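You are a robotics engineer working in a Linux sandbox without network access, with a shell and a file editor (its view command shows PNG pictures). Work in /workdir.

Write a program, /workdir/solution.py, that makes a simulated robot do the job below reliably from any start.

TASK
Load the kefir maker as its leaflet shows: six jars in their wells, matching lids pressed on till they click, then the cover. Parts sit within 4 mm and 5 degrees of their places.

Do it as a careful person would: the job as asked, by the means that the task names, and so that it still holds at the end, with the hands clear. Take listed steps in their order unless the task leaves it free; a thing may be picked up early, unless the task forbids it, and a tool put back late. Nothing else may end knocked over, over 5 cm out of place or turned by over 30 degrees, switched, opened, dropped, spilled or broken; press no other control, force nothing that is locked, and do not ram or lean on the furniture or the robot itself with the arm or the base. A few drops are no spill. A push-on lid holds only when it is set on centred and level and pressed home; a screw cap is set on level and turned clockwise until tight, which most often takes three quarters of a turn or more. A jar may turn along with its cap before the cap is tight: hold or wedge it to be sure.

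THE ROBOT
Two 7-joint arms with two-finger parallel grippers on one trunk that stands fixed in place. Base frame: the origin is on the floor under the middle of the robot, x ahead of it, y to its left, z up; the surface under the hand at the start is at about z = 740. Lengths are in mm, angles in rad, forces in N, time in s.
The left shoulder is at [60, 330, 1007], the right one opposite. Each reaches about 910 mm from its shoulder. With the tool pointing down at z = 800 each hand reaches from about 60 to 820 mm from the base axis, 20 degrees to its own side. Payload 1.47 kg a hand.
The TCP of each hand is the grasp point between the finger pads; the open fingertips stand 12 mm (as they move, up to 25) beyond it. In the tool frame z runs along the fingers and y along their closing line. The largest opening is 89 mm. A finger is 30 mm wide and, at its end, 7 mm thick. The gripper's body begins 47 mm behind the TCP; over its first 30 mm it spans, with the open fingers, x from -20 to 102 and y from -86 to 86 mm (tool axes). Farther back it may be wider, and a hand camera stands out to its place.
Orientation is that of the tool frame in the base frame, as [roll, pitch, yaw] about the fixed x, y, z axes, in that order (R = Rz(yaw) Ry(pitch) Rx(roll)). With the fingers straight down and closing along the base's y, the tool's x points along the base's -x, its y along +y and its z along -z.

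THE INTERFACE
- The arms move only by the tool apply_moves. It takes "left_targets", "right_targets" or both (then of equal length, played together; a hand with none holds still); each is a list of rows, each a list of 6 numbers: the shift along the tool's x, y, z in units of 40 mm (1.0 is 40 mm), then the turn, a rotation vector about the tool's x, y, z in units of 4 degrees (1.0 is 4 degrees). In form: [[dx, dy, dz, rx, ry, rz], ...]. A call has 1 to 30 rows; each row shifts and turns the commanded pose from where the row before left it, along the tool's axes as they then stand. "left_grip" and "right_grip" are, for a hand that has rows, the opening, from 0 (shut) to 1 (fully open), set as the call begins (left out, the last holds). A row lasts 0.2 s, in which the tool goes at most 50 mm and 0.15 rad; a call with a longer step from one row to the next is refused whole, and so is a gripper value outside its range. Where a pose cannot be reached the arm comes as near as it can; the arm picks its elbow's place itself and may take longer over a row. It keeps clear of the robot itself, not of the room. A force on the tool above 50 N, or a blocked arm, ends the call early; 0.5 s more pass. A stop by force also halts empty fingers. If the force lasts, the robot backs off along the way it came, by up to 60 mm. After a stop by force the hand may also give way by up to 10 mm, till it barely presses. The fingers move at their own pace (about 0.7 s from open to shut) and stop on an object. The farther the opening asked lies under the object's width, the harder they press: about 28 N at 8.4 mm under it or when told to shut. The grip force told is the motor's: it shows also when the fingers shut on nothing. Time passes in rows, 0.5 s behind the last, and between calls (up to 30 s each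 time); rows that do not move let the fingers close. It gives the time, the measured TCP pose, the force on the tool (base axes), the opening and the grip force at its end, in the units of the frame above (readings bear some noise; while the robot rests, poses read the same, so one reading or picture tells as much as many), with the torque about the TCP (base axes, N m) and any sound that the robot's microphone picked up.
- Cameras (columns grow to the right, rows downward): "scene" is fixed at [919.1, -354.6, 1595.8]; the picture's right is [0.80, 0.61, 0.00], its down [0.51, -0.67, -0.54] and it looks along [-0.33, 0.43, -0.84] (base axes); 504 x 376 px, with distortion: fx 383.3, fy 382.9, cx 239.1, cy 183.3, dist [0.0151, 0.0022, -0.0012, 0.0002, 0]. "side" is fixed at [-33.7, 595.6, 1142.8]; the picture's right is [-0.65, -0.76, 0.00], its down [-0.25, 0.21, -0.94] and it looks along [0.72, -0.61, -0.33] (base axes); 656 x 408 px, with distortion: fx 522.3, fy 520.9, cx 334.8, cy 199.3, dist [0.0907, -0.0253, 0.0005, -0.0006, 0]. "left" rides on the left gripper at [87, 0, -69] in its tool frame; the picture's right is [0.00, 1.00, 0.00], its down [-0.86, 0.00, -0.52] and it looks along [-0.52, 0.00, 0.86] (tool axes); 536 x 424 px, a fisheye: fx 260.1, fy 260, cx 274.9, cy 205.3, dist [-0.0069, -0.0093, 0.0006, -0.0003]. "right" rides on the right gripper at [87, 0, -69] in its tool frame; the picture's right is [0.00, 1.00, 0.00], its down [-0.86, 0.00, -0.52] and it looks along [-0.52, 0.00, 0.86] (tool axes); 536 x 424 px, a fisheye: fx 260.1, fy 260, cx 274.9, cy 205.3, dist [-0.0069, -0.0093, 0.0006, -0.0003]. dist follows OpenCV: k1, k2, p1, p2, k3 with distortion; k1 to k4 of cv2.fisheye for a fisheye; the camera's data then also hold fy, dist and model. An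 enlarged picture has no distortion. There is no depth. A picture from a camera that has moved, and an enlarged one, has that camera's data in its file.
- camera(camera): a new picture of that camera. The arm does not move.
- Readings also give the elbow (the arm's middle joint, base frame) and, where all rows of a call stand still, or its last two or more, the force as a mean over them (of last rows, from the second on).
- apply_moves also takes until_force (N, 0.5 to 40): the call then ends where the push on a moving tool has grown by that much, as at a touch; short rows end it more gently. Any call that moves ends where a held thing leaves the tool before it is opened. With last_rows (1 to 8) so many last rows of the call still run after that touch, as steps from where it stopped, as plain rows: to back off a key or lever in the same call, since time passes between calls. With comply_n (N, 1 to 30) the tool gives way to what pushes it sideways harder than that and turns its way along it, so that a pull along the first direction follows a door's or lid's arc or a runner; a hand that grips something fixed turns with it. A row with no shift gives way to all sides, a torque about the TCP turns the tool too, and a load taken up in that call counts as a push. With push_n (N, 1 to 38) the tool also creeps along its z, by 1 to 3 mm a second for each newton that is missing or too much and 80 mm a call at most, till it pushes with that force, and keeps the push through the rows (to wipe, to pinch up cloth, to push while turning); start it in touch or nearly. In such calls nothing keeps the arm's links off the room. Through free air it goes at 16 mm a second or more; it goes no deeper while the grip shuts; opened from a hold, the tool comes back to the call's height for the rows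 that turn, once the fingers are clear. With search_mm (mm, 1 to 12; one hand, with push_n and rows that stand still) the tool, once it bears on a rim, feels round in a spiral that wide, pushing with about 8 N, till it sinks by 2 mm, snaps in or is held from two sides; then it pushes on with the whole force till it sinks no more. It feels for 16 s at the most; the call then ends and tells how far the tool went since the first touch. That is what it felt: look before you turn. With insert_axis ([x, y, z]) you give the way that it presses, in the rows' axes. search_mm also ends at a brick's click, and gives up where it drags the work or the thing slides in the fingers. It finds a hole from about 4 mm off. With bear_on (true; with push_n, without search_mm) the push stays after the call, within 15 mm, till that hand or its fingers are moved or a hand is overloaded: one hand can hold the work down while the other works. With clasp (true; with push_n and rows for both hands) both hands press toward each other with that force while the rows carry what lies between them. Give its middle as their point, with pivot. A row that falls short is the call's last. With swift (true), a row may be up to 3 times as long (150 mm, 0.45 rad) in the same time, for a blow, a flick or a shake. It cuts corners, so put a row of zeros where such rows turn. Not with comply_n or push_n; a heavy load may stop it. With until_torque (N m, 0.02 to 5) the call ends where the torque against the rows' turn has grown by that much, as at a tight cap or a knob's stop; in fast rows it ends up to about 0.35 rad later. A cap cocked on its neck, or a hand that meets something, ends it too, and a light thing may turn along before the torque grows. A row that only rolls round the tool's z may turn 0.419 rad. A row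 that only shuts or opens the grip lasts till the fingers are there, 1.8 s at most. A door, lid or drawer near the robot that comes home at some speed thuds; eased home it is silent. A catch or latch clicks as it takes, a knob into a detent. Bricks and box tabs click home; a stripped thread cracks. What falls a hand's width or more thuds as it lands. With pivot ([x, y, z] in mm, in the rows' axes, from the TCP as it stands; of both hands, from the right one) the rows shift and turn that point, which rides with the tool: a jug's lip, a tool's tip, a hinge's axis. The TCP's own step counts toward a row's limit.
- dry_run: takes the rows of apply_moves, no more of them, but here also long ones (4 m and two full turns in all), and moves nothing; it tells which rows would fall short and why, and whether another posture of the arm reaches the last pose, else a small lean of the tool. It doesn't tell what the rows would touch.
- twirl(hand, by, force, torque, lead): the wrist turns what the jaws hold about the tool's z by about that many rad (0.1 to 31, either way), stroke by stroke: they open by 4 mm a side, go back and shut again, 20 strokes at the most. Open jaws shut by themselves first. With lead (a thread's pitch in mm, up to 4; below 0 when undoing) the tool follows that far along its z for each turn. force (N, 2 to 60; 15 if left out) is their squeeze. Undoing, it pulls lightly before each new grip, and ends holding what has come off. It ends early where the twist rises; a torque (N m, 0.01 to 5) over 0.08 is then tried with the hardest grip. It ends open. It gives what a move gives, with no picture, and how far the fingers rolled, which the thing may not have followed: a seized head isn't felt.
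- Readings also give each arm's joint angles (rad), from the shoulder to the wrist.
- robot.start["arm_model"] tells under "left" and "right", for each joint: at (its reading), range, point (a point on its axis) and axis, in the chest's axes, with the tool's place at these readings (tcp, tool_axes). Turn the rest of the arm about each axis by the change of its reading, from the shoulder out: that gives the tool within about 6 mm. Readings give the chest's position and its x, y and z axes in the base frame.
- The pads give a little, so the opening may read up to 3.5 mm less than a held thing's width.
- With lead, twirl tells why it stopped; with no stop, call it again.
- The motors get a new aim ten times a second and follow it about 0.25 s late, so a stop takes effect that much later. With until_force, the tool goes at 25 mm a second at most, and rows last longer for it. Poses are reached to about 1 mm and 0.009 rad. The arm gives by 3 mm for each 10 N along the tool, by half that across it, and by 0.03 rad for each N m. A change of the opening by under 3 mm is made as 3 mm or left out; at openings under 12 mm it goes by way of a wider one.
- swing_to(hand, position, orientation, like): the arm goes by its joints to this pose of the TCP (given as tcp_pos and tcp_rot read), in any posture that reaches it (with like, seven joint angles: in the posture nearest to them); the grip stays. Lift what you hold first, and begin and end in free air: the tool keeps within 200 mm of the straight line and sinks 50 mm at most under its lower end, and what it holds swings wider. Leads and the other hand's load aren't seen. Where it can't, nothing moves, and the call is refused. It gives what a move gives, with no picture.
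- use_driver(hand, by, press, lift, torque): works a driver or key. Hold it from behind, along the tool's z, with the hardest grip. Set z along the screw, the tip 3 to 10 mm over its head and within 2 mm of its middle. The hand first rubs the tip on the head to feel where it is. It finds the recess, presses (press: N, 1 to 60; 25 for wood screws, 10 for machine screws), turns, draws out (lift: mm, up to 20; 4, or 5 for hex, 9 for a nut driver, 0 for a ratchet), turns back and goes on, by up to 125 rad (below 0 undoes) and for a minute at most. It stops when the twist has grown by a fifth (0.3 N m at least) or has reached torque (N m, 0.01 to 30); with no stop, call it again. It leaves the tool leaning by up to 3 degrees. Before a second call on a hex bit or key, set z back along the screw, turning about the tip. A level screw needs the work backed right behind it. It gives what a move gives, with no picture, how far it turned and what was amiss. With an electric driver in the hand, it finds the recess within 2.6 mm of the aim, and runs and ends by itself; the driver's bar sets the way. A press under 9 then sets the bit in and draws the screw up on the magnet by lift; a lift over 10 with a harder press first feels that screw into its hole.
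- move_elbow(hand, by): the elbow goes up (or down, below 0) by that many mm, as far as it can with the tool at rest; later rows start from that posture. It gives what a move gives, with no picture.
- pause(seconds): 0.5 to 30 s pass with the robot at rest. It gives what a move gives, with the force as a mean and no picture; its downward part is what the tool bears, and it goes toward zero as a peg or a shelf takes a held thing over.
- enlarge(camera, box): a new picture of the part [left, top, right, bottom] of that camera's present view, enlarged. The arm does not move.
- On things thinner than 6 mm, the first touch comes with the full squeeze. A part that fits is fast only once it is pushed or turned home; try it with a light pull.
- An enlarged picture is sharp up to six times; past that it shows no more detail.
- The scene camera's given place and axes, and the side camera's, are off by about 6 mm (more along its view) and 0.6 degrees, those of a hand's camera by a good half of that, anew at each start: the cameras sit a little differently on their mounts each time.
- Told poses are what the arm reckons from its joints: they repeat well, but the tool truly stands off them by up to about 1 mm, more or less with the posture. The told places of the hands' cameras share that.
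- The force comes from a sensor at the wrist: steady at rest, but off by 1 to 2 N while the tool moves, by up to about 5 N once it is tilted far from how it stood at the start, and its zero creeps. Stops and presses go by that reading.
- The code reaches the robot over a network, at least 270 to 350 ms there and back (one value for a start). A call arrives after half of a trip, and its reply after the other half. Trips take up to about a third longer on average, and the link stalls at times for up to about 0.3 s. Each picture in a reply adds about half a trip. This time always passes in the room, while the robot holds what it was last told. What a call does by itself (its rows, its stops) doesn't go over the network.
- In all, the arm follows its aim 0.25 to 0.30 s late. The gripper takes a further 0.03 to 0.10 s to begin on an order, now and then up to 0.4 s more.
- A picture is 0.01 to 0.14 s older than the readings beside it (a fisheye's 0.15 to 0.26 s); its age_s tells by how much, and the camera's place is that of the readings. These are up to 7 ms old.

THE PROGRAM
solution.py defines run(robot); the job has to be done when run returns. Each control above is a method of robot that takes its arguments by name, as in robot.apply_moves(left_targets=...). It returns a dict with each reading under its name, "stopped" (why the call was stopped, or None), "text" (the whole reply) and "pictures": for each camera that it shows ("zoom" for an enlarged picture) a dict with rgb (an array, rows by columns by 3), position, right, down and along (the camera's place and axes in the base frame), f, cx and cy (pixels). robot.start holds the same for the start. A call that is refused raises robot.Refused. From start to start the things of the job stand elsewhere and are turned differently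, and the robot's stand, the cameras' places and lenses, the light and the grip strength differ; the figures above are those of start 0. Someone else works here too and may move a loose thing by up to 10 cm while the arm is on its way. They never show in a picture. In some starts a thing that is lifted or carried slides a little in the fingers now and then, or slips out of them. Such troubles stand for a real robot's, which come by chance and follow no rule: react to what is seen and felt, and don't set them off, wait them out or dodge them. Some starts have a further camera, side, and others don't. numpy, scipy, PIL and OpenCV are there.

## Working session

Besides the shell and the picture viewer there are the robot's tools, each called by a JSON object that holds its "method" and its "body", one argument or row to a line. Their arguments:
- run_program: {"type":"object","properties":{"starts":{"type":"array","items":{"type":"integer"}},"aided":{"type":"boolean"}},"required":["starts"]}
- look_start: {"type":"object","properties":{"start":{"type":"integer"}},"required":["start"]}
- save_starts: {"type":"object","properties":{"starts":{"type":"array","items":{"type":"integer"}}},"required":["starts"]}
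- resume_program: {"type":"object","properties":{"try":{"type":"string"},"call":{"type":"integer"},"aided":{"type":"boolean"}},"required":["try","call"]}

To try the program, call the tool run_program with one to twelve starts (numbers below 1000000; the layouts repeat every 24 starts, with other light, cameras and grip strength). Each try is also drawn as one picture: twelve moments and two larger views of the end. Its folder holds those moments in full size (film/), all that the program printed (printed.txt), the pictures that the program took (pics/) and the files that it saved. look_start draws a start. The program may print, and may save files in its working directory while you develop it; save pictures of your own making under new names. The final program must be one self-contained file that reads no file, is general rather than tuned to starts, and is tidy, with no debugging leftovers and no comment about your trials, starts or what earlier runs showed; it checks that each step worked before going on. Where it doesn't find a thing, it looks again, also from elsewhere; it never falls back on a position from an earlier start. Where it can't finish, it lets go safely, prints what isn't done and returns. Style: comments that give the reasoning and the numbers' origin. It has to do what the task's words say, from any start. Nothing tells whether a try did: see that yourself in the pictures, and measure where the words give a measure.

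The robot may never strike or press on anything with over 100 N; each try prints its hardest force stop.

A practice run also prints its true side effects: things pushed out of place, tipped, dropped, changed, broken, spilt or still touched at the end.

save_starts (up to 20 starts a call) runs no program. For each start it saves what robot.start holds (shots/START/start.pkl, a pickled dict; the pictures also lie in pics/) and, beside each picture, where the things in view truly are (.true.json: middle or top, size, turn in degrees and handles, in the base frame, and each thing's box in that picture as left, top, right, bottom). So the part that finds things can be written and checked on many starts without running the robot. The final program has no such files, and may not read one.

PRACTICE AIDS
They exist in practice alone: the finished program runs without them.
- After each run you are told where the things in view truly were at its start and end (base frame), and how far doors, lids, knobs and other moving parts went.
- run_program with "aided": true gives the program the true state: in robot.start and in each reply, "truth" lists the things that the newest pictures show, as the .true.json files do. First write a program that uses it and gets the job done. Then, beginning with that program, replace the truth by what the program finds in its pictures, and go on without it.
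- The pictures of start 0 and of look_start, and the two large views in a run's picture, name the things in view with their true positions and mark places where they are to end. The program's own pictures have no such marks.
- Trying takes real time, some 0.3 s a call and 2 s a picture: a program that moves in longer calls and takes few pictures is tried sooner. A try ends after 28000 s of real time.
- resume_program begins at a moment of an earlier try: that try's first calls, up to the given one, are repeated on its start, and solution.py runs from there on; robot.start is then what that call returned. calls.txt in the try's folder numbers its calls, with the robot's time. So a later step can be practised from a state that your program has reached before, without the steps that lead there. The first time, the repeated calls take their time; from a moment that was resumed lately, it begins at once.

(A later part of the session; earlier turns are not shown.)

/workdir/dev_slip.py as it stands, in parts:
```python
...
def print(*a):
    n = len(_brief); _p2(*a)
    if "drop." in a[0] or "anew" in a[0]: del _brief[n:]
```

{"method": "run_program", "body": {
  "starts": [68,69,70,71,72,73,74,75,76,77,78,79]
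}}

```text
start 68: the program ran to its end; ended at 686 s after 308 calls; force stops 0; side effects: none; picture: runs/029_start68/film.png
truly, at the start (base frame, mm): kefir maker middle [511.0, -80.0, 767.0], turned -104.0 degrees; kefir maker cover middle [742.0, 157.0, 782.0], turned -91.0 degrees; cherry kefir jar middle [449.0, -300.0, 775.0], turned 157.0 degrees; cherry kefir jar middle [689.0, -202.0, 775.0], turned -135.0 degrees; plain kefir jar middle [769.0, -392.0, 775.0], turned 87.0 degrees; plain kefir jar middle [773.0, -222.0, 775.0], turned -81.0 degrees; apricot kefir jar middle [646.0, -338.0, 775.0], turned 72.0 degrees; apricot kefir jar middle [781.0, -111.0, 775.0], turned -94.0 degrees; kefir jar lid middle [601.0, 138.0, 747.0], turned 94.0 degrees; kefir jar lid middle [399.0, 205.0, 747.0], turned 96.0 degrees; kefir jar lid middle [474.0, 108.0, 747.0], turned 95.0 degrees; kefir jar lid middle [603.0, 261.0, 747.0], turned 85.0 degrees; kefir jar lid middle [499.0, 203.0, 747.0], turned 15.0 degrees; kefir jar lid middle [682.0, -24.0, 747.0], turned -15.0 degrees; corner post middle [460.0, -412.0, 797.0], turned -90.0 degrees; corner post middle [460.0, -454.0, 797.0], turned -90.0 degrees
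truly, at the end (base frame, mm): kefir maker middle [511.0, -80.0, 767.0], turned -104.0 degrees; kefir maker cover middle [512.0, -81.0, 829.0], turned -104.0 degrees; cherry kefir jar middle [493.0, -1.0, 793.0], turned 157.0 degrees; cherry kefir jar middle [563.0, -19.0, 793.0], turned -134.0 degrees; plain kefir jar middle [545.0, -89.0, 793.0], turned -176.0 degrees; plain kefir jar middle [476.0, -71.0, 793.0], turned -81.0 degrees; apricot kefir jar middle [459.0, -141.0, 793.0], turned 72.0 degrees; apricot kefir jar middle [529.0, -160.0, 793.0], turned -4.0 degrees; kefir jar lid middle [493.0, -1.0, 825.0], turned 94.0 degrees; kefir jar lid middle [563.0, -19.0, 825.0], turned 96.0 degrees; kefir jar lid middle [476.0, -71.0, 825.0], turned 80.0 degrees; kefir jar lid middle [545.0, -89.0, 825.0], turned 78.0 degrees; kefir jar lid middle [459.0, -141.0, 825.0], turned 16.0 degrees; kefir jar lid middle [529.0, -160.0, 825.0], turned -22.0 degrees; corner post middle [460.0, -454.0, 797.0], turned -90.0 degrees; corner post middle [460.0, -412.0, 797.0], turned -90.0 degrees
The pink jar is in place.
Looking again, for the pink jar is not between the fingers.
The pink jar is in place.
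The white jar is in place.
The white jar is in place.
The yellow jar is in place.
The yellow jar is in place.
The pink lid is in place.
The pink lid is in place.
The white lid is in place.
The white lid is in place.
The yellow lid is in place.
The yellow lid is in place.
The cover is in place.
The kefir maker is loaded and covered.

start 69: the program ran to its end; ended at 755 s after 348 calls; force stops 0; side effects: none; picture: runs/029_start69/film.png
truly, at the start (base frame, mm): kefir maker middle [534.0, -53.0, 767.0], turned -85.0 degrees; kefir maker cover middle [740.0, 205.0, 782.0], turned -90.0 degrees; cherry kefir jar middle [691.0, -132.0, 775.0], turned -139.0 degrees; cherry kefir jar middle [782.0, -198.0, 775.0], turned -108.0 degrees; plain kefir jar middle [393.0, -284.0, 775.0], turned 83.0 degrees; plain kefir jar middle [786.0, -4.0, 775.0], turned -165.0 degrees; apricot kefir jar middle [641.0, -261.0, 775.0], turned -175.0 degrees; apricot kefir jar middle [748.0, -286.0, 775.0], turned -7.0 degrees; kefir jar lid middle [333.0, 274.0, 747.0], turned 55.0 degrees; kefir jar lid middle [485.0, 274.0, 747.0], turned 142.0 degrees; kefir jar lid middle [707.0, 20.0, 747.0], turned 85.0 degrees; kefir jar lid middle [589.0, 295.0, 747.0], turned 87.0 degrees; kefir jar lid middle [394.0, 123.0, 747.0], turned -94.0 degrees; kefir jar lid middle [512.0, 131.0, 747.0], turned 153.0 degrees; corner post middle [460.0, -362.0, 797.0], turned -90.0 degrees; corner post middle [460.0, -404.0, 797.0], turned -90.0 degrees
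truly, at the end (base frame, mm): kefir maker middle [535.0, -53.0, 767.0], turned -85.0 degrees; kefir maker cover middle [535.0, -54.0, 829.0], turned -85.0 degrees; cherry kefir jar middle [563.0, 22.0, 793.0], turned -139.0 degrees; cherry kefir jar middle [492.0, 16.0, 793.0], turned -108.0 degrees; plain kefir jar middle [499.0, -57.0, 793.0], turned 49.0 degrees; plain kefir jar middle [571.0, -50.0, 793.0], turned -105.0 degrees; apricot kefir jar middle [506.0, -128.0, 793.0], turned -174.0 degrees; apricot kefir jar middle [577.0, -122.0, 793.0], turned -6.0 degrees; kefir jar lid middle [492.0, 16.0, 825.0], turned 55.0 degrees; kefir jar lid middle [563.0, 22.0, 825.0], turned 142.0 degrees; kefir jar lid middle [499.0, -57.0, 825.0], turned 167.0 degrees; kefir jar lid middle [571.0, -50.0, 825.0], turned 87.0 degrees; kefir jar lid middle [506.0, -128.0, 825.0], turned -93.0 degrees; kefir jar lid middle [577.0, -122.0, 825.0], turned 154.0 degrees; corner post middle [460.0, -446.0, 797.0], turned -90.0 degrees; corner post middle [460.0, -488.0, 797.0], turned -90.0 degrees
The pink jar is in place.
The pink jar is in place.
Looking again, for the white jar doesn't go in.
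The white jar is in place.
The white jar is in place.
The yellow jar is in place.
The yellow jar is in place.
The pink lid is in place.
The pink lid is in place.
The white lid is in place.
Looking again, for the left arm stopped: stopped in row 6 (left hand): the held thing left the tool; the commanded pose is now the measured one.
The white lid is in place.
The yellow lid is in place.
The yellow lid is in place.
The cover is in place.
The kefir maker is loaded and covered.

start 70: the program ran to its end; ended at 639 s after 305 calls; force stops 0; side effects: none; picture: runs/029_start70/film.png
truly, at the start (base frame, mm): kefir maker middle [545.0, -65.0, 767.0], turned -90.0 degrees; kefir maker cover middle [740.0, 155.0, 782.0], turned -90.0 degrees; cherry kefir jar middle [543.0, -286.0, 775.0], turned -170.0 degrees; cherry kefir jar middle [394.0, -247.0, 775.0], turned 103.0 degrees; plain kefir jar middle [309.0, -252.0, 775.0], turned 7.0 degrees; plain kefir jar middle [692.0, -275.0, 775.0], turned 89.0 degrees; apricot kefir jar middle [811.0, -360.0, 775.0], turned -103.0 degrees; apricot kefir jar middle [751.0, -194.0, 775.0], turned -127.0 degrees; kefir jar lid middle [689.0, -89.0, 747.0], turned -16.0 degrees; kefir jar lid middle [314.0, 165.0, 747.0], turned 79.0 degrees; kefir jar lid middle [520.0, 112.0, 747.0], turned 90.0 degrees; kefir jar lid middle [572.0, 254.0, 747.0], turned 61.0 degrees; kefir jar lid middle [423.0, 166.0, 747.0], turned 37.0 degrees; kefir jar lid middle [602.0, 155.0, 747.0], turned -54.0 degrees; corner post middle [460.0, -412.0, 797.0], turned -90.0 degrees; corner post middle [460.0, -454.0, 797.0], turned -90.0 degrees
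truly, at the end (base frame, mm): kefir maker middle [545.0, -65.0, 767.0], turned -90.0 degrees; kefir maker cover middle [547.0, -66.0, 829.0], turned -90.0 degrees; cherry kefir jar middle [509.0, 8.0, 793.0], turned -170.0 degrees; cherry kefir jar middle [582.0, 8.0, 793.0], turned 97.0 degrees; plain kefir jar middle [510.0, -64.0, 793.0], turned 6.0 degrees; plain kefir jar middle [581.0, -66.0, 793.0], turned 89.0 degrees; apricot kefir jar middle [581.0, -137.0, 793.0], turned 70.0 degrees; apricot kefir jar middle [508.0, -137.0, 793.0], turned -127.0 degrees; kefir jar lid middle [509.0, 8.0, 825.0], turned -7.0 degrees; kefir jar lid middle [582.0, 8.0, 825.0], turned 44.0 degrees; kefir jar lid middle [510.0, -64.0, 825.0], turned 83.0 degrees; kefir jar lid middle [581.0, -66.0, 825.0], turned 61.0 degrees; kefir jar lid middle [508.0, -137.0, 825.0], turned 29.0 degrees; kefir jar lid middle [581.0, -137.0, 825.0], turned -69.0 degrees; corner post middle [460.0, -454.0, 797.0], turned -90.0 degrees; corner post middle [460.0, -412.0, 797.0], turned -90.0 degrees
The pink jar is in place.
The pink jar is in place.
The white jar is in place.
The white jar is in place.
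The yellow jar is in place.
The yellow jar is in place.
Looking again, for the pink lid is not between the fingers.
The pink lid is in place.
The pink lid is in place.
The white lid is in place.
The white lid is in place.
The yellow lid is in place.
The yellow lid is in place.
The cover is in place.
The kefir maker is loaded and covered.

start 71: the program ran to its end; ended at 637 s after 300 calls; force stops 0; side effects: none; picture: runs/029_start71/film.png
truly, at the start (base frame, mm): kefir maker middle [530.0, 55.0, 767.0], turned -97.0 degrees; kefir maker cover middle [740.0, 255.0, 782.0], turned -90.0 degrees; cherry kefir jar middle [470.0, -240.0, 775.0], turned 76.0 degrees; cherry kefir jar middle [565.0, -213.0, 775.0], turned 38.0 degrees; plain kefir jar middle [898.0, -221.0, 775.0], turned -153.0 degrees; plain kefir jar middle [690.0, -151.0, 775.0], turned -3.0 degrees; apricot kefir jar middle [595.0, -128.0, 775.0], turned -86.0 degrees; apricot kefir jar middle [800.0, -172.0, 775.0], turned 22.0 degrees; kefir jar lid middle [515.0, 283.0, 747.0], turned 170.0 degrees; kefir jar lid middle [679.0, 63.0, 747.0], turned 92.0 degrees; kefir jar lid middle [695.0, -33.0, 747.0], turned -152.0 degrees; kefir jar lid middle [344.0, 226.0, 747.0], turned -85.0 degrees; kefir jar lid middle [362.0, 327.0, 747.0], turned 5.0 degrees; kefir jar lid middle [617.0, 292.0, 747.0], turned -180.0 degrees; corner post middle [460.0, -312.0, 797.0], turned -90.0 degrees; corner post middle [460.0, -354.0, 797.0], turned -90.0 degrees
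truly, at the end (base frame, mm): kefir maker middle [531.0, 55.0, 767.0], turned -97.0 degrees; kefir maker cover middle [532.0, 55.0, 829.0], turned -97.0 degrees; cherry kefir jar middle [576.0, 122.0, 793.0], turned 39.0 degrees; cherry kefir jar middle [504.0, 131.0, 793.0], turned 38.0 degrees; plain kefir jar middle [567.0, 51.0, 793.0], turned -33.0 degrees; plain kefir jar middle [495.0, 59.0, 793.0], turned -3.0 degrees; apricot kefir jar middle [486.0, -11.0, 793.0], turned -86.0 degrees; apricot kefir jar middle [558.0, -20.0, 793.0], turned 135.0 degrees; kefir jar lid middle [504.0, 131.0, 825.0], turned 170.0 degrees; kefir jar lid middle [576.0, 122.0, 825.0], turned 92.0 degrees; kefir jar lid middle [567.0, 51.0, 825.0], turned -167.0 degrees; kefir jar lid middle [495.0, 59.0, 825.0], turned -85.0 degrees; kefir jar lid middle [486.0, -11.0, 825.0], turned 5.0 degrees; kefir jar lid middle [558.0, -20.0, 825.0], turned 128.0 degrees; corner post middle [460.0, -438.0, 797.0], turned -90.0 degrees; corner post middle [460.0, -396.0, 797.0], turned -90.0 degrees
Looking again, for the pink jar is not where it was.
The pink jar is in place.
The pink jar is in place.
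The white jar is in place.
The white jar is in place.
The yellow jar is in place.
The yellow jar is in place.
The pink lid is in place.
The pink lid is in place.
The white lid is in place.
The white lid is in place.
The yellow lid is in place.
The yellow lid is in place.
The cover is in place.
The kefir maker is loaded and covered.

start 72: the program ran to its end; ended at 608 s after 279 calls; force stops 0; side effects: none; picture: runs/029_start72/film.png
truly, at the start (base frame, mm): kefir maker middle [453.0, 19.0, 767.0], turned -178.0 degrees; kefir maker cover middle [790.0, 205.0, 782.0], turned -90.0 degrees; cherry kefir jar middle [826.0, -3.0, 775.0], turned -71.0 degrees; cherry kefir jar middle [562.0, -140.0, 775.0], turned 139.0 degrees; plain kefir jar middle [636.0, -19.0, 775.0], turned -172.0 degrees; plain kefir jar middle [633.0, -258.0, 775.0], turned 27.0 degrees; apricot kefir jar middle [794.0, -197.0, 775.0], turned 32.0 degrees; apricot kefir jar middle [665.0, -115.0, 775.0], turned -81.0 degrees; kefir jar lid middle [385.0, 202.0, 747.0], turned -66.0 degrees; kefir jar lid middle [652.0, 173.0, 747.0], turned 99.0 degrees; kefir jar lid middle [482.0, 164.0, 747.0], turned -180.0 degrees; kefir jar lid middle [649.0, 280.0, 747.0], turned -3.0 degrees; kefir jar lid middle [562.0, 243.0, 747.0], turned 92.0 degrees; kefir jar lid middle [638.0, 78.0, 747.0], turned 18.0 degrees; corner post middle [510.0, -362.0, 797.0], turned -90.0 degrees; corner post middle [510.0, -404.0, 797.0], turned -90.0 degrees
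truly, at the end (base frame, mm): kefir maker middle [454.0, 19.0, 767.0], turned -178.0 degrees; kefir maker cover middle [454.0, 18.0, 829.0], turned -178.0 degrees; cherry kefir jar middle [524.0, 57.0, 793.0], turned -19.0 degrees; cherry kefir jar middle [527.0, -15.0, 793.0], turned 139.0 degrees; plain kefir jar middle [455.0, -18.0, 793.0], turned -172.0 degrees; plain kefir jar middle [452.0, 54.0, 793.0], turned 28.0 degrees; apricot kefir jar middle [381.0, 53.0, 793.0], turned -21.0 degrees; apricot kefir jar middle [384.0, -20.0, 793.0], turned -82.0 degrees; kefir jar lid middle [524.0, 57.0, 825.0], turned -65.0 degrees; kefir jar lid middle [527.0, -15.0, 825.0], turned 77.0 degrees; kefir jar lid middle [452.0, 54.0, 825.0], turned 173.0 degrees; kefir jar lid middle [455.0, -18.0, 825.0], turned -11.0 degrees; kefir jar lid middle [381.0, 53.0, 825.0], turned 91.0 degrees; kefir jar lid middle [384.0, -20.0, 825.0], turned 11.0 degrees; corner post middle [510.0, -446.0, 797.0], turned -90.0 degrees; corner post middle [510.0, -488.0, 797.0], turned -90.0 degrees
The pink jar is in place.
The pink jar is in place.
The white jar is in place.
The white jar is in place.
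The yellow jar is in place.
The yellow jar is in place.
The pink lid is in place.
The pink lid is in place.
The white lid is in place.
The white lid is in place.
The yellow lid is in place.
The yellow lid is in place.
The cover is in place.
The kefir maker is loaded and covered.

start 73: the program ran to its end; ended at 680 s after 310 calls; force stops 0; side effects: none; picture: runs/029_start73/film.png
truly, at the start (base frame, mm): kefir maker middle [457.0, 58.0, 767.0], turned -151.0 degrees; kefir maker cover middle [785.0, 202.0, 782.0], turned -91.0 degrees; cherry kefir jar middle [672.0, -86.0, 775.0], turned 62.0 degrees; cherry kefir jar middle [826.0, -342.0, 775.0], turned 87.0 degrees; plain kefir jar middle [448.0, -280.0, 775.0], turned -111.0 degrees; plain kefir jar middle [501.0, -188.0, 775.0], turned -13.0 degrees; apricot kefir jar middle [755.0, -178.0, 775.0], turned -22.0 degrees; apricot kefir jar middle [608.0, -219.0, 775.0], turned 0.0 degrees; kefir jar lid middle [635.0, 259.0, 747.0], turned 110.0 degrees; kefir jar lid middle [540.0, 327.0, 747.0], turned 8.0 degrees; kefir jar lid middle [741.0, 19.0, 747.0], turned 115.0 degrees; kefir jar lid middle [627.0, 350.0, 747.0], turned 169.0 degrees; kefir jar lid middle [445.0, 275.0, 747.0], turned -4.0 degrees; kefir jar lid middle [655.0, 51.0, 747.0], turned -175.0 degrees; corner post middle [510.0, -362.0, 797.0], turned -90.0 degrees; corner post middle [510.0, -404.0, 797.0], turned -90.0 degrees
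truly, at the end (base frame, mm): kefir maker middle [457.0, 58.0, 767.0], turned -151.0 degrees; kefir maker cover middle [458.0, 57.0, 829.0], turned -152.0 degrees; cherry kefir jar middle [538.0, 61.0, 793.0], turned 62.0 degrees; cherry kefir jar middle [504.0, 125.0, 793.0], turned 88.0 degrees; plain kefir jar middle [441.0, 90.0, 793.0], turned -112.0 degrees; plain kefir jar middle [474.0, 27.0, 793.0], turned -13.0 degrees; apricot kefir jar middle [376.0, 55.0, 793.0], turned -19.0 degrees; apricot kefir jar middle [411.0, -7.0, 793.0], turned -1.0 degrees; kefir jar lid middle [504.0, 125.0, 825.0], turned 110.0 degrees; kefir jar lid middle [538.0, 61.0, 825.0], turned 7.0 degrees; kefir jar lid middle [474.0, 27.0, 825.0], turned 70.0 degrees; kefir jar lid middle [441.0, 90.0, 825.0], turned 169.0 degrees; kefir jar lid middle [411.0, -7.0, 825.0], turned -3.0 degrees; kefir jar lid middle [376.0, 55.0, 825.0], turned -175.0 degrees; corner post middle [510.0, -446.0, 797.0], turned -90.0 degrees; corner post middle [510.0, -488.0, 797.0], turned -90.0 degrees
The pink jar is in place.
The pink jar is in place.
The white jar is in place.
The white jar is in place.
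The yellow jar is in place.
Looking again, for the yellow jar is no longer well in the fingers.
The yellow jar is in place.
The pink lid is in place.
The pink lid is in place.
The white lid is in place.
The white lid is in place.
The yellow lid is in place.
The yellow lid is in place.
The cover is in place.
The kefir maker is loaded and covered.

start 74: the program ran to its end; ended at 582 s after 278 calls; force stops 0; side effects: none; picture: runs/029_start74/film.png
truly, at the start (base frame, mm): kefir maker middle [554.0, -46.0, 767.0], turned -89.0 degrees; kefir maker cover middle [740.0, 155.0, 782.0], turned -90.0 degrees; cherry kefir jar middle [410.0, -165.0, 775.0], turned 170.0 degrees; cherry kefir jar middle [689.0, -237.0, 775.0], turned -148.0 degrees; plain kefir jar middle [538.0, -232.0, 775.0], turned -99.0 degrees; plain kefir jar middle [783.0, -145.0, 775.0], turned -158.0 degrees; apricot kefir jar middle [692.0, -338.0, 775.0], turned 155.0 degrees; apricot kefir jar middle [402.0, -261.0, 775.0], turned 68.0 degrees; kefir jar lid middle [606.0, 166.0, 747.0], turned 86.0 degrees; kefir jar lid middle [526.0, 261.0, 747.0], turned 88.0 degrees; kefir jar lid middle [461.0, 143.0, 747.0], turned -7.0 degrees; kefir jar lid middle [602.0, 268.0, 747.0], turned 90.0 degrees; kefir jar lid middle [779.0, -62.0, 747.0], turned -167.0 degrees; kefir jar lid middle [381.0, 247.0, 747.0], turned -59.0 degrees; corner post middle [460.0, -412.0, 797.0], turned -90.0 degrees; corner post middle [460.0, -454.0, 797.0], turned -90.0 degrees
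truly, at the end (base frame, mm): kefir maker middle [554.0, -46.0, 767.0], turned -89.0 degrees; kefir maker cover middle [554.0, -47.0, 829.0], turned -89.0 degrees; cherry kefir jar middle [590.0, 26.0, 793.0], turned 170.0 degrees; cherry kefir jar middle [516.0, 25.0, 793.0], turned -148.0 degrees; plain kefir jar middle [519.0, -46.0, 793.0], turned -99.0 degrees; plain kefir jar middle [590.0, -46.0, 793.0], turned -143.0 degrees; apricot kefir jar middle [591.0, -117.0, 793.0], turned 155.0 degrees; apricot kefir jar middle [519.0, -118.0, 793.0], turned 68.0 degrees; kefir jar lid middle [590.0, 26.0, 825.0], turned 60.0 degrees; kefir jar lid middle [516.0, 25.0, 825.0], turned 81.0 degrees; kefir jar lid middle [519.0, -46.0, 825.0], turned -14.0 degrees; kefir jar lid middle [590.0, -46.0, 825.0], turned 90.0 degrees; kefir jar lid middle [591.0, -117.0, 825.0], turned -159.0 degrees; kefir jar lid middle [519.0, -118.0, 825.0], turned -59.0 degrees; corner post middle [460.0, -454.0, 797.0], turned -90.0 degrees; corner post middle [460.0, -412.0, 797.0], turned -90.0 degrees
The pink jar is in place.
The pink jar is in place.
The white jar is in place.
The white jar is in place.
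The yellow jar is in place.
The yellow jar is in place.
The pink lid is in place.
The pink lid is in place.
The white lid is in place.
The white lid is in place.
The yellow lid is in place.
The yellow lid is in place.
The cover is in place.
The kefir maker is loaded and covered.

start 75: the program ran to its end; ended at 594 s after 274 calls; force stops 0; side effects: none; picture: runs/029_start75/film.png
truly, at the start (base frame, mm): kefir maker middle [464.0, -48.0, 767.0], turned 1.0 degrees; kefir maker cover middle [738.0, 161.0, 782.0], turned -88.0 degrees; cherry kefir jar middle [624.0, -270.0, 775.0], turned -117.0 degrees; cherry kefir jar middle [641.0, -180.0, 775.0], turned 177.0 degrees; plain kefir jar middle [722.0, -152.0, 775.0], turned 57.0 degrees; plain kefir jar middle [644.0, -51.0, 775.0], turned 47.0 degrees; apricot kefir jar middle [741.0, -281.0, 775.0], turned -170.0 degrees; apricot kefir jar middle [419.0, -300.0, 775.0], turned -164.0 degrees; kefir jar lid middle [753.0, -28.0, 747.0], turned 143.0 degrees; kefir jar lid middle [346.0, 219.0, 747.0], turned 51.0 degrees; kefir jar lid middle [407.0, 108.0, 747.0], turned 105.0 degrees; kefir jar lid middle [515.0, 228.0, 747.0], turned -135.0 degrees; kefir jar lid middle [520.0, 96.0, 747.0], turned -119.0 degrees; kefir jar lid middle [602.0, 112.0, 747.0], turned 90.0 degrees; corner post middle [460.0, -412.0, 797.0], turned -90.0 degrees; corner post middle [460.0, -454.0, 797.0], turned -90.0 degrees
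truly, at the end (base frame, mm): kefir maker middle [465.0, -48.0, 767.0], turned 1.0 degrees; kefir maker cover middle [465.0, -50.0, 829.0], turned -179.0 degrees; cherry kefir jar middle [392.0, -14.0, 793.0], turned -116.0 degrees; cherry kefir jar middle [393.0, -86.0, 793.0], turned 176.0 degrees; plain kefir jar middle [463.0, -11.0, 793.0], turned 57.0 degrees; plain kefir jar middle [466.0, -84.0, 793.0], turned 47.0 degrees; apricot kefir jar middle [536.0, -11.0, 793.0], turned -170.0 degrees; apricot kefir jar middle [538.0, -82.0, 793.0], turned -164.0 degrees; kefir jar lid middle [393.0, -86.0, 825.0], turned 143.0 degrees; kefir jar lid middle [392.0, -14.0, 825.0], turned 50.0 degrees; kefir jar lid middle [463.0, -11.0, 825.0], turned 105.0 degrees; kefir jar lid middle [466.0, -84.0, 825.0], turned -135.0 degrees; kefir jar lid middle [536.0, -11.0, 825.0], turned -112.0 degrees; kefir jar lid middle [538.0, -82.0, 825.0], turned 68.0 degrees; corner post middle [460.0, -454.0, 797.0], turned -90.0 degrees; corner post middle [460.0, -412.0, 797.0], turned -90.0 degrees
The pink jar is in place.
The pink jar is in place.
The white jar is in place.
The white jar is in place.
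The yellow jar is in place.
The yellow jar is in place.
The pink lid is in place.
The pink lid is in place.
The white lid is in place.
The white lid is in place.
The yellow lid is in place.
The yellow lid is in place.
The cover is in place.
The kefir maker is loaded and covered.

start 76: the program ran to its end; ended at 653 s after 307 calls; force stops 0; side effects: none; picture: runs/029_start76/film.png
truly, at the start (base frame, mm): kefir maker middle [496.0, -2.0, 767.0], turned 179.0 degrees; kefir maker cover middle [841.0, 208.0, 782.0], turned -91.0 degrees; cherry kefir jar middle [593.0, -183.0, 775.0], turned -71.0 degrees; cherry kefir jar middle [717.0, -52.0, 775.0], turned -138.0 degrees; plain kefir jar middle [702.0, -255.0, 775.0], turned 60.0 degrees; plain kefir jar middle [805.0, -160.0, 775.0], turned -4.0 degrees; apricot kefir jar middle [591.0, -283.0, 775.0], turned 39.0 degrees; apricot kefir jar middle [846.0, -336.0, 775.0], turned -149.0 degrees; kefir jar lid middle [511.0, 265.0, 747.0], turned 82.0 degrees; kefir jar lid middle [601.0, 265.0, 747.0], turned 100.0 degrees; kefir jar lid middle [620.0, 167.0, 747.0], turned 85.0 degrees; kefir jar lid middle [689.0, 268.0, 747.0], turned 67.0 degrees; kefir jar lid middle [523.0, 167.0, 747.0], turned 136.0 degrees; kefir jar lid middle [831.0, -68.0, 747.0], turned 150.0 degrees; corner post middle [560.0, -362.0, 797.0], turned -90.0 degrees; corner post middle [560.0, -404.0, 797.0], turned -90.0 degrees
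truly, at the end (base frame, mm): kefir maker middle [496.0, -2.0, 767.0], turned 179.0 degrees; kefir maker cover middle [496.0, -3.0, 829.0], turned 179.0 degrees; cherry kefir jar middle [567.0, -39.0, 793.0], turned -71.0 degrees; cherry kefir jar middle [569.0, 32.0, 793.0], turned -116.0 degrees; plain kefir jar middle [495.0, -39.0, 793.0], turned 60.0 degrees; plain kefir jar middle [497.0, 34.0, 793.0], turned -56.0 degrees; apricot kefir jar middle [423.0, -37.0, 793.0], turned 31.0 degrees; apricot kefir jar middle [425.0, 36.0, 793.0], turned 173.0 degrees; kefir jar lid middle [567.0, -39.0, 825.0], turned 82.0 degrees; kefir jar lid middle [569.0, 32.0, 825.0], turned 100.0 degrees; kefir jar lid middle [495.0, -39.0, 825.0], turned 86.0 degrees; kefir jar lid middle [497.0, 34.0, 825.0], turned 60.0 degrees; kefir jar lid middle [423.0, -37.0, 825.0], turned 134.0 degrees; kefir jar lid middle [425.0, 36.0, 825.0], turned 158.0 degrees; corner post middle [560.0, -446.0, 797.0], turned -90.0 degrees; corner post middle [560.0, -488.0, 797.0], turned -90.0 degrees
The pink jar is in place.
The pink jar is in place.
The white jar is in place.
The white jar is in place.
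The yellow jar is in place.
The yellow jar is in place.
The pink lid is in place.
The pink lid is in place.
The white lid is in place.
The white lid is in place.
Looking again, for the yellow lid is not between the fingers.
The yellow lid is in place.
The yellow lid is in place.
The cover is in place.
The kefir maker is loaded and covered.

start 77: the program ran to its end; ended at 606 s after 280 calls; force stops 0; side effects: none; picture: runs/029_start77/film.png
truly, at the start (base frame, mm): kefir maker middle [564.0, -134.0, 767.0], turned -99.0 degrees; kefir maker cover middle [787.0, 127.0, 782.0], turned -88.0 degrees; cherry kefir jar middle [536.0, -327.0, 775.0], turned -30.0 degrees; cherry kefir jar middle [762.0, -319.0, 775.0], turned 61.0 degrees; plain kefir jar middle [731.0, -209.0, 775.0], turned 43.0 degrees; plain kefir jar middle [829.0, -155.0, 775.0], turned -36.0 degrees; apricot kefir jar middle [625.0, -339.0, 775.0], turned 105.0 degrees; apricot kefir jar middle [724.0, -82.0, 775.0], turned -74.0 degrees; kefir jar lid middle [450.0, 197.0, 747.0], turned 19.0 degrees; kefir jar lid middle [559.0, 197.0, 747.0], turned 83.0 degrees; kefir jar lid middle [580.0, 105.0, 747.0], turned 91.0 degrees; kefir jar lid middle [639.0, 194.0, 747.0], turned 91.0 degrees; kefir jar lid middle [476.0, 107.0, 747.0], turned 173.0 degrees; kefir jar lid middle [652.0, 62.0, 747.0], turned 90.0 degrees; corner post middle [510.0, -462.0, 797.0], turned -90.0 degrees; corner post middle [510.0, -504.0, 797.0], turned -90.0 degrees
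truly, at the end (base frame, mm): kefir maker middle [564.0, -134.0, 767.0], turned -99.0 degrees; kefir maker cover middle [566.0, -135.0, 829.0], turned -99.0 degrees; cherry kefir jar middle [611.0, -67.0, 793.0], turned -30.0 degrees; cherry kefir jar middle [539.0, -57.0, 793.0], turned 60.0 degrees; plain kefir jar middle [528.0, -128.0, 793.0], turned 43.0 degrees; plain kefir jar middle [600.0, -139.0, 793.0], turned -14.0 degrees; apricot kefir jar middle [517.0, -200.0, 793.0], turned 104.0 degrees; apricot kefir jar middle [589.0, -211.0, 793.0], turned -66.0 degrees; kefir jar lid middle [539.0, -57.0, 825.0], turned 19.0 degrees; kefir jar lid middle [611.0, -67.0, 825.0], turned 83.0 degrees; kefir jar lid middle [528.0, -128.0, 825.0], turned 107.0 degrees; kefir jar lid middle [600.0, -139.0, 825.0], turned 84.0 degrees; kefir jar lid middle [517.0, -200.0, 825.0], turned 173.0 degrees; kefir jar lid middle [589.0, -211.0, 825.0], turned 98.0 degrees; corner post middle [510.0, -462.0, 797.0], turned -90.0 degrees; corner post middle [510.0, -504.0, 797.0], turned -90.0 degrees
The pink jar is in place.
The pink jar is in place.
The white jar is in place.
The white jar is in place.
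The yellow jar is in place.
The yellow jar is in place.
The pink lid is in place.
The pink lid is in place.
The white lid is in place.
The white lid is in place.
The yellow lid is in place.
The yellow lid is in place.
The cover is in place.
The kefir maker is loaded and covered.

start 78: the program ran to its end; ended at 590 s after 279 calls; force stops 0; side effects: none; picture: runs/029_start78/film.png
truly, at the start (base frame, mm): kefir maker middle [642.0, -8.0, 767.0], turned -89.0 degrees; kefir maker cover middle [831.0, 228.0, 782.0], turned -91.0 degrees; cherry kefir jar middle [470.0, -116.0, 775.0], turned -51.0 degrees; cherry kefir jar middle [875.0, -139.0, 775.0], turned 143.0 degrees; plain kefir jar middle [531.0, -229.0, 775.0], turned 113.0 degrees; plain kefir jar middle [847.0, 19.0, 775.0], turned 119.0 degrees; apricot kefir jar middle [630.0, -203.0, 775.0], turned -35.0 degrees; apricot kefir jar middle [744.0, -196.0, 775.0], turned 46.0 degrees; kefir jar lid middle [651.0, 240.0, 747.0], turned 102.0 degrees; kefir jar lid middle [624.0, 316.0, 747.0], turned 95.0 degrees; kefir jar lid middle [481.0, 79.0, 747.0], turned -175.0 degrees; kefir jar lid middle [702.0, 318.0, 747.0], turned 90.0 degrees; kefir jar lid middle [428.0, 211.0, 747.0], turned 61.0 degrees; kefir jar lid middle [702.0, 162.0, 747.0], turned 90.0 degrees; corner post middle [560.0, -362.0, 797.0], turned -90.0 degrees; corner post middle [560.0, -404.0, 797.0], turned -90.0 degrees
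truly, at the end (base frame, mm): kefir maker middle [642.0, -8.0, 767.0], turned -89.0 degrees; kefir maker cover middle [643.0, -9.0, 829.0], turned -89.0 degrees; cherry kefir jar middle [605.0, 64.0, 793.0], turned -50.0 degrees; cherry kefir jar middle [676.0, 65.0, 793.0], turned 142.0 degrees; plain kefir jar middle [606.0, -7.0, 793.0], turned 113.0 degrees; plain kefir jar middle [679.0, -6.0, 793.0], turned 126.0 degrees; apricot kefir jar middle [608.0, -80.0, 793.0], turned -34.0 degrees; apricot kefir jar middle [680.0, -80.0, 793.0], turned 53.0 degrees; kefir jar lid middle [605.0, 64.0, 825.0], turned 101.0 degrees; kefir jar lid middle [676.0, 65.0, 825.0], turned 90.0 degrees; kefir jar lid middle [606.0, -7.0, 825.0], turned -175.0 degrees; kefir jar lid middle [679.0, -6.0, 825.0], turned 83.0 degrees; kefir jar lid middle [608.0, -80.0, 825.0], turned 61.0 degrees; kefir jar lid middle [680.0, -80.0, 825.0], turned 89.0 degrees; corner post middle [560.0, -446.0, 797.0], turned -90.0 degrees; corner post middle [560.0, -488.0, 797.0], turned -90.0 degrees
The pink jar is in place.
The pink jar is in place.
The white jar is in place.
The white jar is in place.
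The yellow jar is in place.
The yellow jar is in place.
The pink lid is in place.
The pink lid is in place.
The white lid is in place.
The white lid is in place.
The yellow lid is in place.
The yellow lid is in place.
The cover is in place.
The kefir maker is loaded and covered.

start 79: the program ran to its end; ended at 1972 s after 811 calls; force stops 0; side effects: none; picture: runs/029_start79/film.png
truly, at the start (base frame, mm): kefir maker middle [681.0, -76.0, 767.0], turned -179.0 degrees; kefir maker cover middle [796.0, 153.0, 782.0], turned -90.0 degrees; cherry kefir jar middle [399.0, -147.0, 775.0], turned 173.0 degrees; cherry kefir jar middle [453.0, -49.0, 775.0], turned -79.0 degrees; plain kefir jar middle [688.0, -237.0, 775.0], turned 36.0 degrees; plain kefir jar middle [836.0, -255.0, 775.0], turned -118.0 degrees; apricot kefir jar middle [499.0, -229.0, 775.0], turned -45.0 degrees; apricot kefir jar middle [858.0, -343.0, 775.0], turned 134.0 degrees; kefir jar lid middle [658.0, 141.0, 747.0], turned 75.0 degrees; kefir jar lid middle [484.0, 254.0, 747.0], turned -158.0 degrees; kefir jar lid middle [415.0, 167.0, 747.0], turned 13.0 degrees; kefir jar lid middle [659.0, 243.0, 747.0], turned 109.0 degrees; kefir jar lid middle [558.0, 169.0, 747.0], turned 95.0 degrees; kefir jar lid middle [439.0, 61.0, 747.0], turned 41.0 degrees; corner post middle [510.0, -412.0, 797.0], turned -90.0 degrees; corner post middle [510.0, -454.0, 797.0], turned -90.0 degrees
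truly, at the end (base frame, mm): kefir maker middle [681.0, -76.0, 767.0], turned -179.0 degrees; kefir maker cover middle [683.0, -75.0, 829.0], turned 1.0 degrees; cherry kefir jar middle [754.0, -110.0, 793.0], turned 173.0 degrees; cherry kefir jar middle [753.0, -38.0, 793.0], turned -79.0 degrees; plain kefir jar middle [682.0, -112.0, 793.0], turned 36.0 degrees; plain kefir jar middle [682.0, -40.0, 793.0], turned -123.0 degrees; apricot kefir jar middle [610.0, -113.0, 793.0], turned -44.0 degrees; apricot kefir jar middle [609.0, -41.0, 793.0], turned 97.0 degrees; kefir jar lid middle [753.0, -38.0, 825.0], turned 74.0 degrees; kefir jar lid middle [755.0, -110.0, 826.0], turned -111.0 degrees; kefir jar lid middle [682.0, -112.0, 825.0], turned 12.0 degrees; kefir jar lid middle [682.0, -40.0, 825.0], turned 116.0 degrees; kefir jar lid middle [610.0, -113.0, 825.0], turned 93.0 degrees; kefir jar lid middle [609.0, -41.0, 825.0], turned 41.0 degrees; corner post middle [510.0, -454.0, 797.0], turned -90.0 degrees; corner post middle [510.0, -412.0, 797.0], turned -90.0 degrees
The pink jar is in place.
The pink jar is in place.
The white jar is in place.
Looking again, for the right arm stopped: stopped in row 6 (right hand): the held thing left the tool; the commanded pose is now the measured one.
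Looking again, for the white jar had to be set down anew.
Looking again, for the white jar had to be set down anew.
The white jar is in place.
The yellow jar is in place.
The yellow jar is in place.
Looking again, for the right arm stopped: stopped in row 10 (right hand): the held thing left the tool; the commanded pose is now the measured one.
The pink lid is in place.
Looking again, for the pink lid lies upside down.
Looking again, for the pink lid lies upside down.
Looking again, for the pink lid had to be set down anew.
Looking again, for the pink lid lies upside down.
Looking again, for the pink lid lies upside down.
Looking again, for the pink lid had to be set down anew.
Looking again, for the pink lid had to be set down anew.
Looking again, for the pink lid lies upside down.
Looking again, for the pink lid lies upside down.
Looking again, for the pink lid had to be set down anew.
Looking again, for the pink lid had to be set down anew.
The pink lid is in place.
The white lid is in place.
Looking again, for the left arm stopped: stopped in row 9 (left hand): the held thing left the tool; the commanded pose is now the measured one.
The white lid is in place.
The yellow lid is in place.
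The yellow lid is in place.
Looking again, for the cover is not between the fingers.
The cover is in place.
The kefir maker is loaded and covered.
```

```bash
cd /workdir && cmp core.py solution.py && echo same && ls runs/029_start79 runs/029_start79/film && cat runs/029_start79/printed.txt | head -5; grep -c snap runs/029_start*/calls.txt; head -c 1500 runs/029_start79/calls.txt
```

```text
same
runs/029_start79:
calls.txt
film
film.png
pics
printed.txt
solution.py

runs/029_start79/film:
00_0s.png
01_60s.png
02_109s.png
03_182s.png
04_290s.png
05_460s.png
06_713s.png
07_883s.png
08_1100s.png
09_1368s.png
10_1686s.png
11_1972s.png
The pink jar is in place.
The pink jar is in place.
The white jar is in place.
Looking again, for the right arm stopped: stopped in row 6 (right hand): the held thing left the tool; the commanded pose is now the measured one.
Looking again, for the white jar had to be set down anew.
runs/029_start68/calls.txt:0
runs/029_start69/calls.txt:0
runs/029_start70/calls.txt:0
runs/029_start71/calls.txt:0
runs/029_start72/calls.txt:0
runs/029_start73/calls.txt:0
runs/029_start74/calls.txt:0
runs/029_start75/calls.txt:0
runs/029_start76/calls.txt:0
runs/029_start77/calls.txt:0
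runs/029_start78/calls.txt:0
runs/029_start79/calls.txt:0
1 1.0 s apply_moves
2 2.2 s apply_moves
3 3.4 s apply_moves
4 4.7 s apply_moves
5 10.6 s apply_moves
6 17.1 s apply_moves
7 19.2 s swing_to
8 21.9 s apply_moves
9 22.3 s camera
10 25.6 s apply_moves
11 26.0 s camera
12 29.3 s apply_moves
13 29.6 s camera
14 33.8 s apply_moves
15 36.9 s apply_moves
16 38.1 s swing_to
17 40.6 s apply_moves
18 41.0 s camera
19 44.3 s apply_moves
20 44.7 s camera
21 48.0 s apply_moves
22 48.4 s camera
23 55.0 s apply_moves
24 55.3 s camera
25 59.8 s apply_moves
26 60.2 s camera
27 65.0 s apply_moves
28 65.4 s camera
29 70.8 s apply_moves
30 75.9 s apply_moves
31 76.2 s camera
32 80.8 s apply_moves
33 81.2 s camera
34 86.3 s apply_moves
35 86.6 s camera
36 91.9 s apply_moves
37 92.3 s camera
38 103.5 s apply_moves
39 105.0 s swing_to
40 105.4 s dry_run
41 109.1 s apply_moves
42 109.5 s camera
43 113.4 s apply_moves
44 113.8 s camera
45 115.8 s apply_moves
46 120.5 s apply_moves
47 120.9 s camera
48 124.0 s apply_moves
49 125.4 s apply_moves
50 128.9 s apply_moves
51 130.3 s apply_moves
52 132.5 s apply_moves
53 132.9 s camera
54 137.4 s apply_moves
55 138.8 s swing_to
56 139.4 s dry_run
57 143.5 s apply_moves
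58 143.9 s camera
59 147.9 s apply_moves
60 148.2 s camera
61 150.3 s apply_moves
62 154.8 s apply_moves
63 155.2 s camera
64 158.7 s apply_moves
65 160.0 s apply_moves
66 163.7 s apply_moves
67 165.0 s apply_moves
68 167.1 s apply_moves
69 167.5 s camera
70 172.5 s apply_moves
71 174.2 s swing_to
72 174.5 s dry_run
73 178.0 s apply_moves
74 
```

View /workdir/runs/029_start79/film.png

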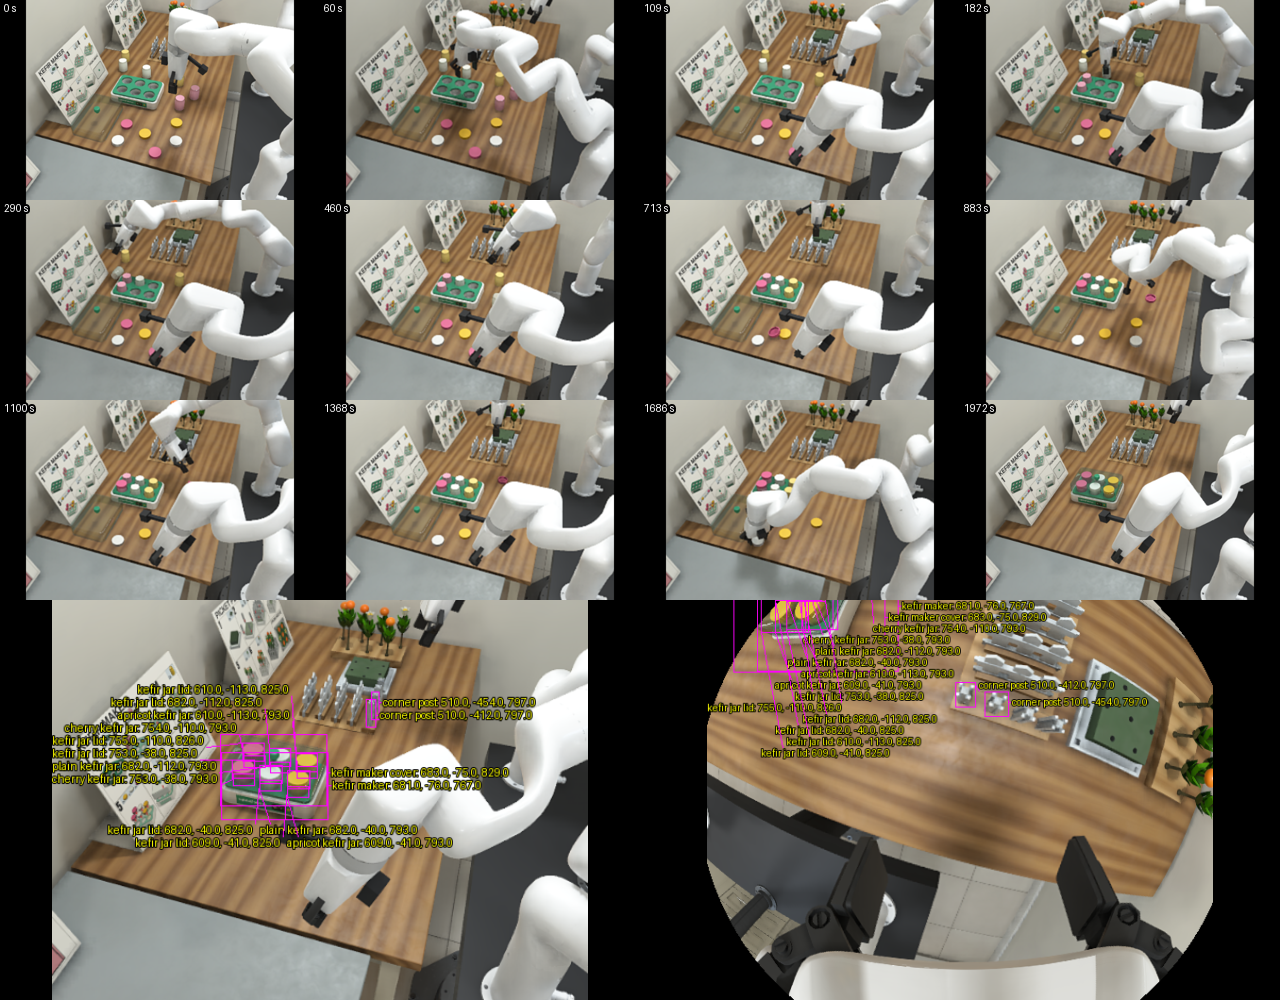

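View /workdir/runs/029_start69/film.png

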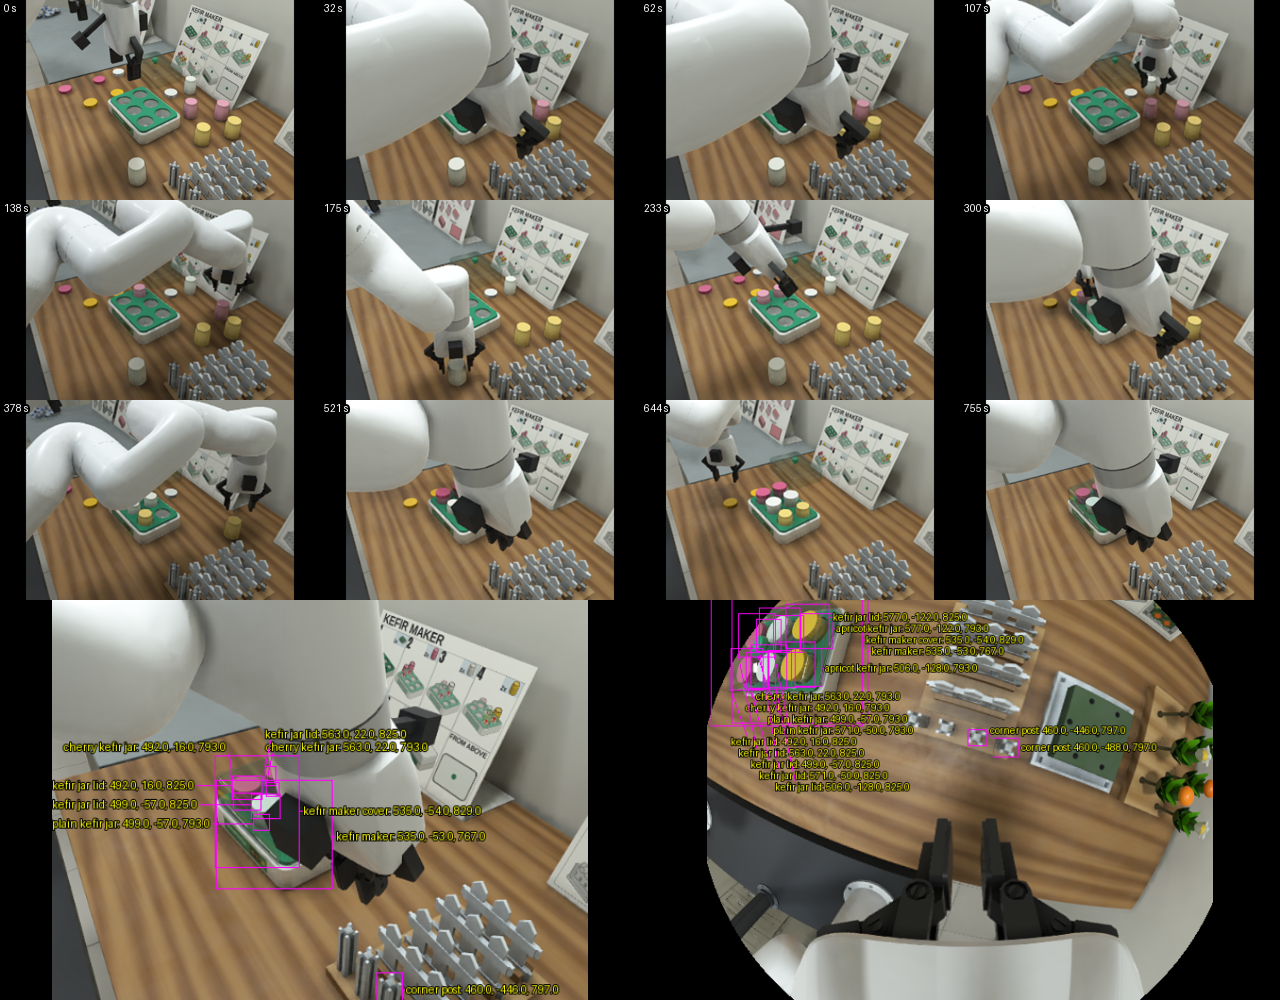

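```bash
cd /workdir && cat > chk29.py <<'E'
import numpy as np
# start: maker(x,y,yaw), cover(x,y,yaw), jars pink x2, white x2, yellow x2, lids in the listed order
R={
68:((511,-80,-104),(512,-81,-104),[(493,-1),(563,-19),(545,-89),(476,-71),(459,-141),(529,-160)],[(493,-1),(563,-19),(476,-71),(545,-89),(459,-141),(529,-160)]),
69:((535,-53,-85),(535,-54,-85),[(563,22),(492,16),(499,-57),(571,-50),(506,-128),(577,-122)],[(492,16),(563,22),(499,-57),(571,-50),(506,-128),(577,-122)]),
70:((545,-65,-90),(547,-66,-90),[(509,8),(582,8),(510,-64),(581,-66),(581,-137),(508,-137)],[(509,8),(582,8),(510,-64),(581,-66),(508,-137),(581,-137)]),
71:((531,55,-97),(532,55,-97),[(576,122),(504,131),(567,51),(495,59),(486,-11),(558,-20)],[(504,131),(576,122),(567,51),(495,59),(486,-11),(558,-20)]),
72:((454,19,-178),(454,18,-178),[(524,57),(527,-15),(455,-18),(452,54),(381,53),(384,-20)],[(524,57),(527,-15),(452,54),(455,-18),(381,53),(384,-20)]),
73:((457,58,-151),(458,57,-152),[(538,61),(504,125),(441,90),(474,27),(376,55),(411,-7)],[(504,125),(538,61),(474,27),(441,90),(411,-7),(376,55)]),
74:((554,-46,-89),(554,-47,-89),[(590,26),(516,25),(519,-46),(590,-46),(591,-117),(519,-118)],[(590,26),(516,25),(519,-46),(590,-46),(591,-117),(519,-118)]),
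75:((465,-48,1),(465,-50,-179),[(392,-14),(393,-86),(463,-11),(466,-84),(536,-11),(538,-82)],[(393,-86),(392,-14),(463,-11),(466,-84),(536,-11),(538,-82)]),
76:((496,-2,179),(496,-3,179),[(567,-39),(569,32),(495,-39),(497,34),(423,-37),(425,36)],[(567,-39),(569,32),(495,-39),(497,34),(423,-37),(425,36)]),
77:((564,-134,-99),(566,-135,-99),[(611,-67),(539,-57),(528,-128),(600,-139),(517,-200),(589,-211)],[(539,-57),(611,-67),(528,-128),(600,-139),(517,-200),(589,-211)]),
78:((642,-8,-89),(643,-9,-89),[(605,64),(676,65),(606,-7),(679,-6),(608,-80),(680,-80)],[(605,64),(676,65),(606,-7),(679,-6),(608,-80),(680,-80)]),
79:((681,-76,-179),(683,-75,1),[(754,-110),(753,-38),(682,-112),(682,-40),(610,-113),(609,-41)],[(753,-38),(755,-110),(682,-112),(682,-40),(610,-113),(609,-41)]),
}
for s,(m,c,j,l) in R.items():
    a=np.radians(m[2]); A=np.array([[np.cos(a),-np.sin(a)],[np.sin(a),np.cos(a)]])
    def err(ps):
        p=(np.array(ps)-m[:2])@A
        assert all(p[2*i,1]*p[2*i+1,1]<0 for i in range(3))
        return max(np.hypot(p[i,0]-(i//2-1)*72,abs(p[i,1])-36) for i in range(6))
    print(s,"jar %.1f lid %.1f cover %.1f mm %d deg"%(err(j),err(l),np.hypot(c[0]-m[0],c[1]-m[1]),(c[2]-m[2]+90)%180-90))
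E
python3 chk29.py; ls runs/029_start79/pics | tail -24; ls runs/029_start69/pics | wc -l
```

```text
68 jar 1.5 lid 1.5 cover 1.4 mm 0 deg
69 jar 1.6 lid 1.6 cover 1.0 mm 0 deg
70 jar 1.4 lid 1.4 cover 2.2 mm 0 deg
71 jar 1.2 lid 1.2 cover 1.0 mm 0 deg
72 jar 1.2 lid 1.2 cover 1.0 mm 0 deg
73 jar 1.6 lid 1.6 cover 1.4 mm -1 deg
74 jar 1.4 lid 1.4 cover 1.0 mm 0 deg
75 jar 1.7 lid 1.7 cover 2.0 mm 0 deg
76 jar 1.1 lid 1.1 cover 1.0 mm 0 deg
77 jar 1.5 lid 1.5 cover 2.2 mm 0 deg
78 jar 1.7 lid 1.7 cover 1.4 mm 0 deg
79 jar 1.6 lid 1.6 cover 2.2 mm 0 deg
836_left.json
836_left.png
838_left.json
838_left.png
844_left.json
844_left.png
846_left.json
846_left.png
848_left.json
848_left.png
853_right.json
853_right.png
855_right.json
855_right.png
857_right.json
857_right.png
863_left.json
863_left.png
865_left.json
865_left.png
868_left.json
868_left.png
874_left.json
874_left.png
174
```

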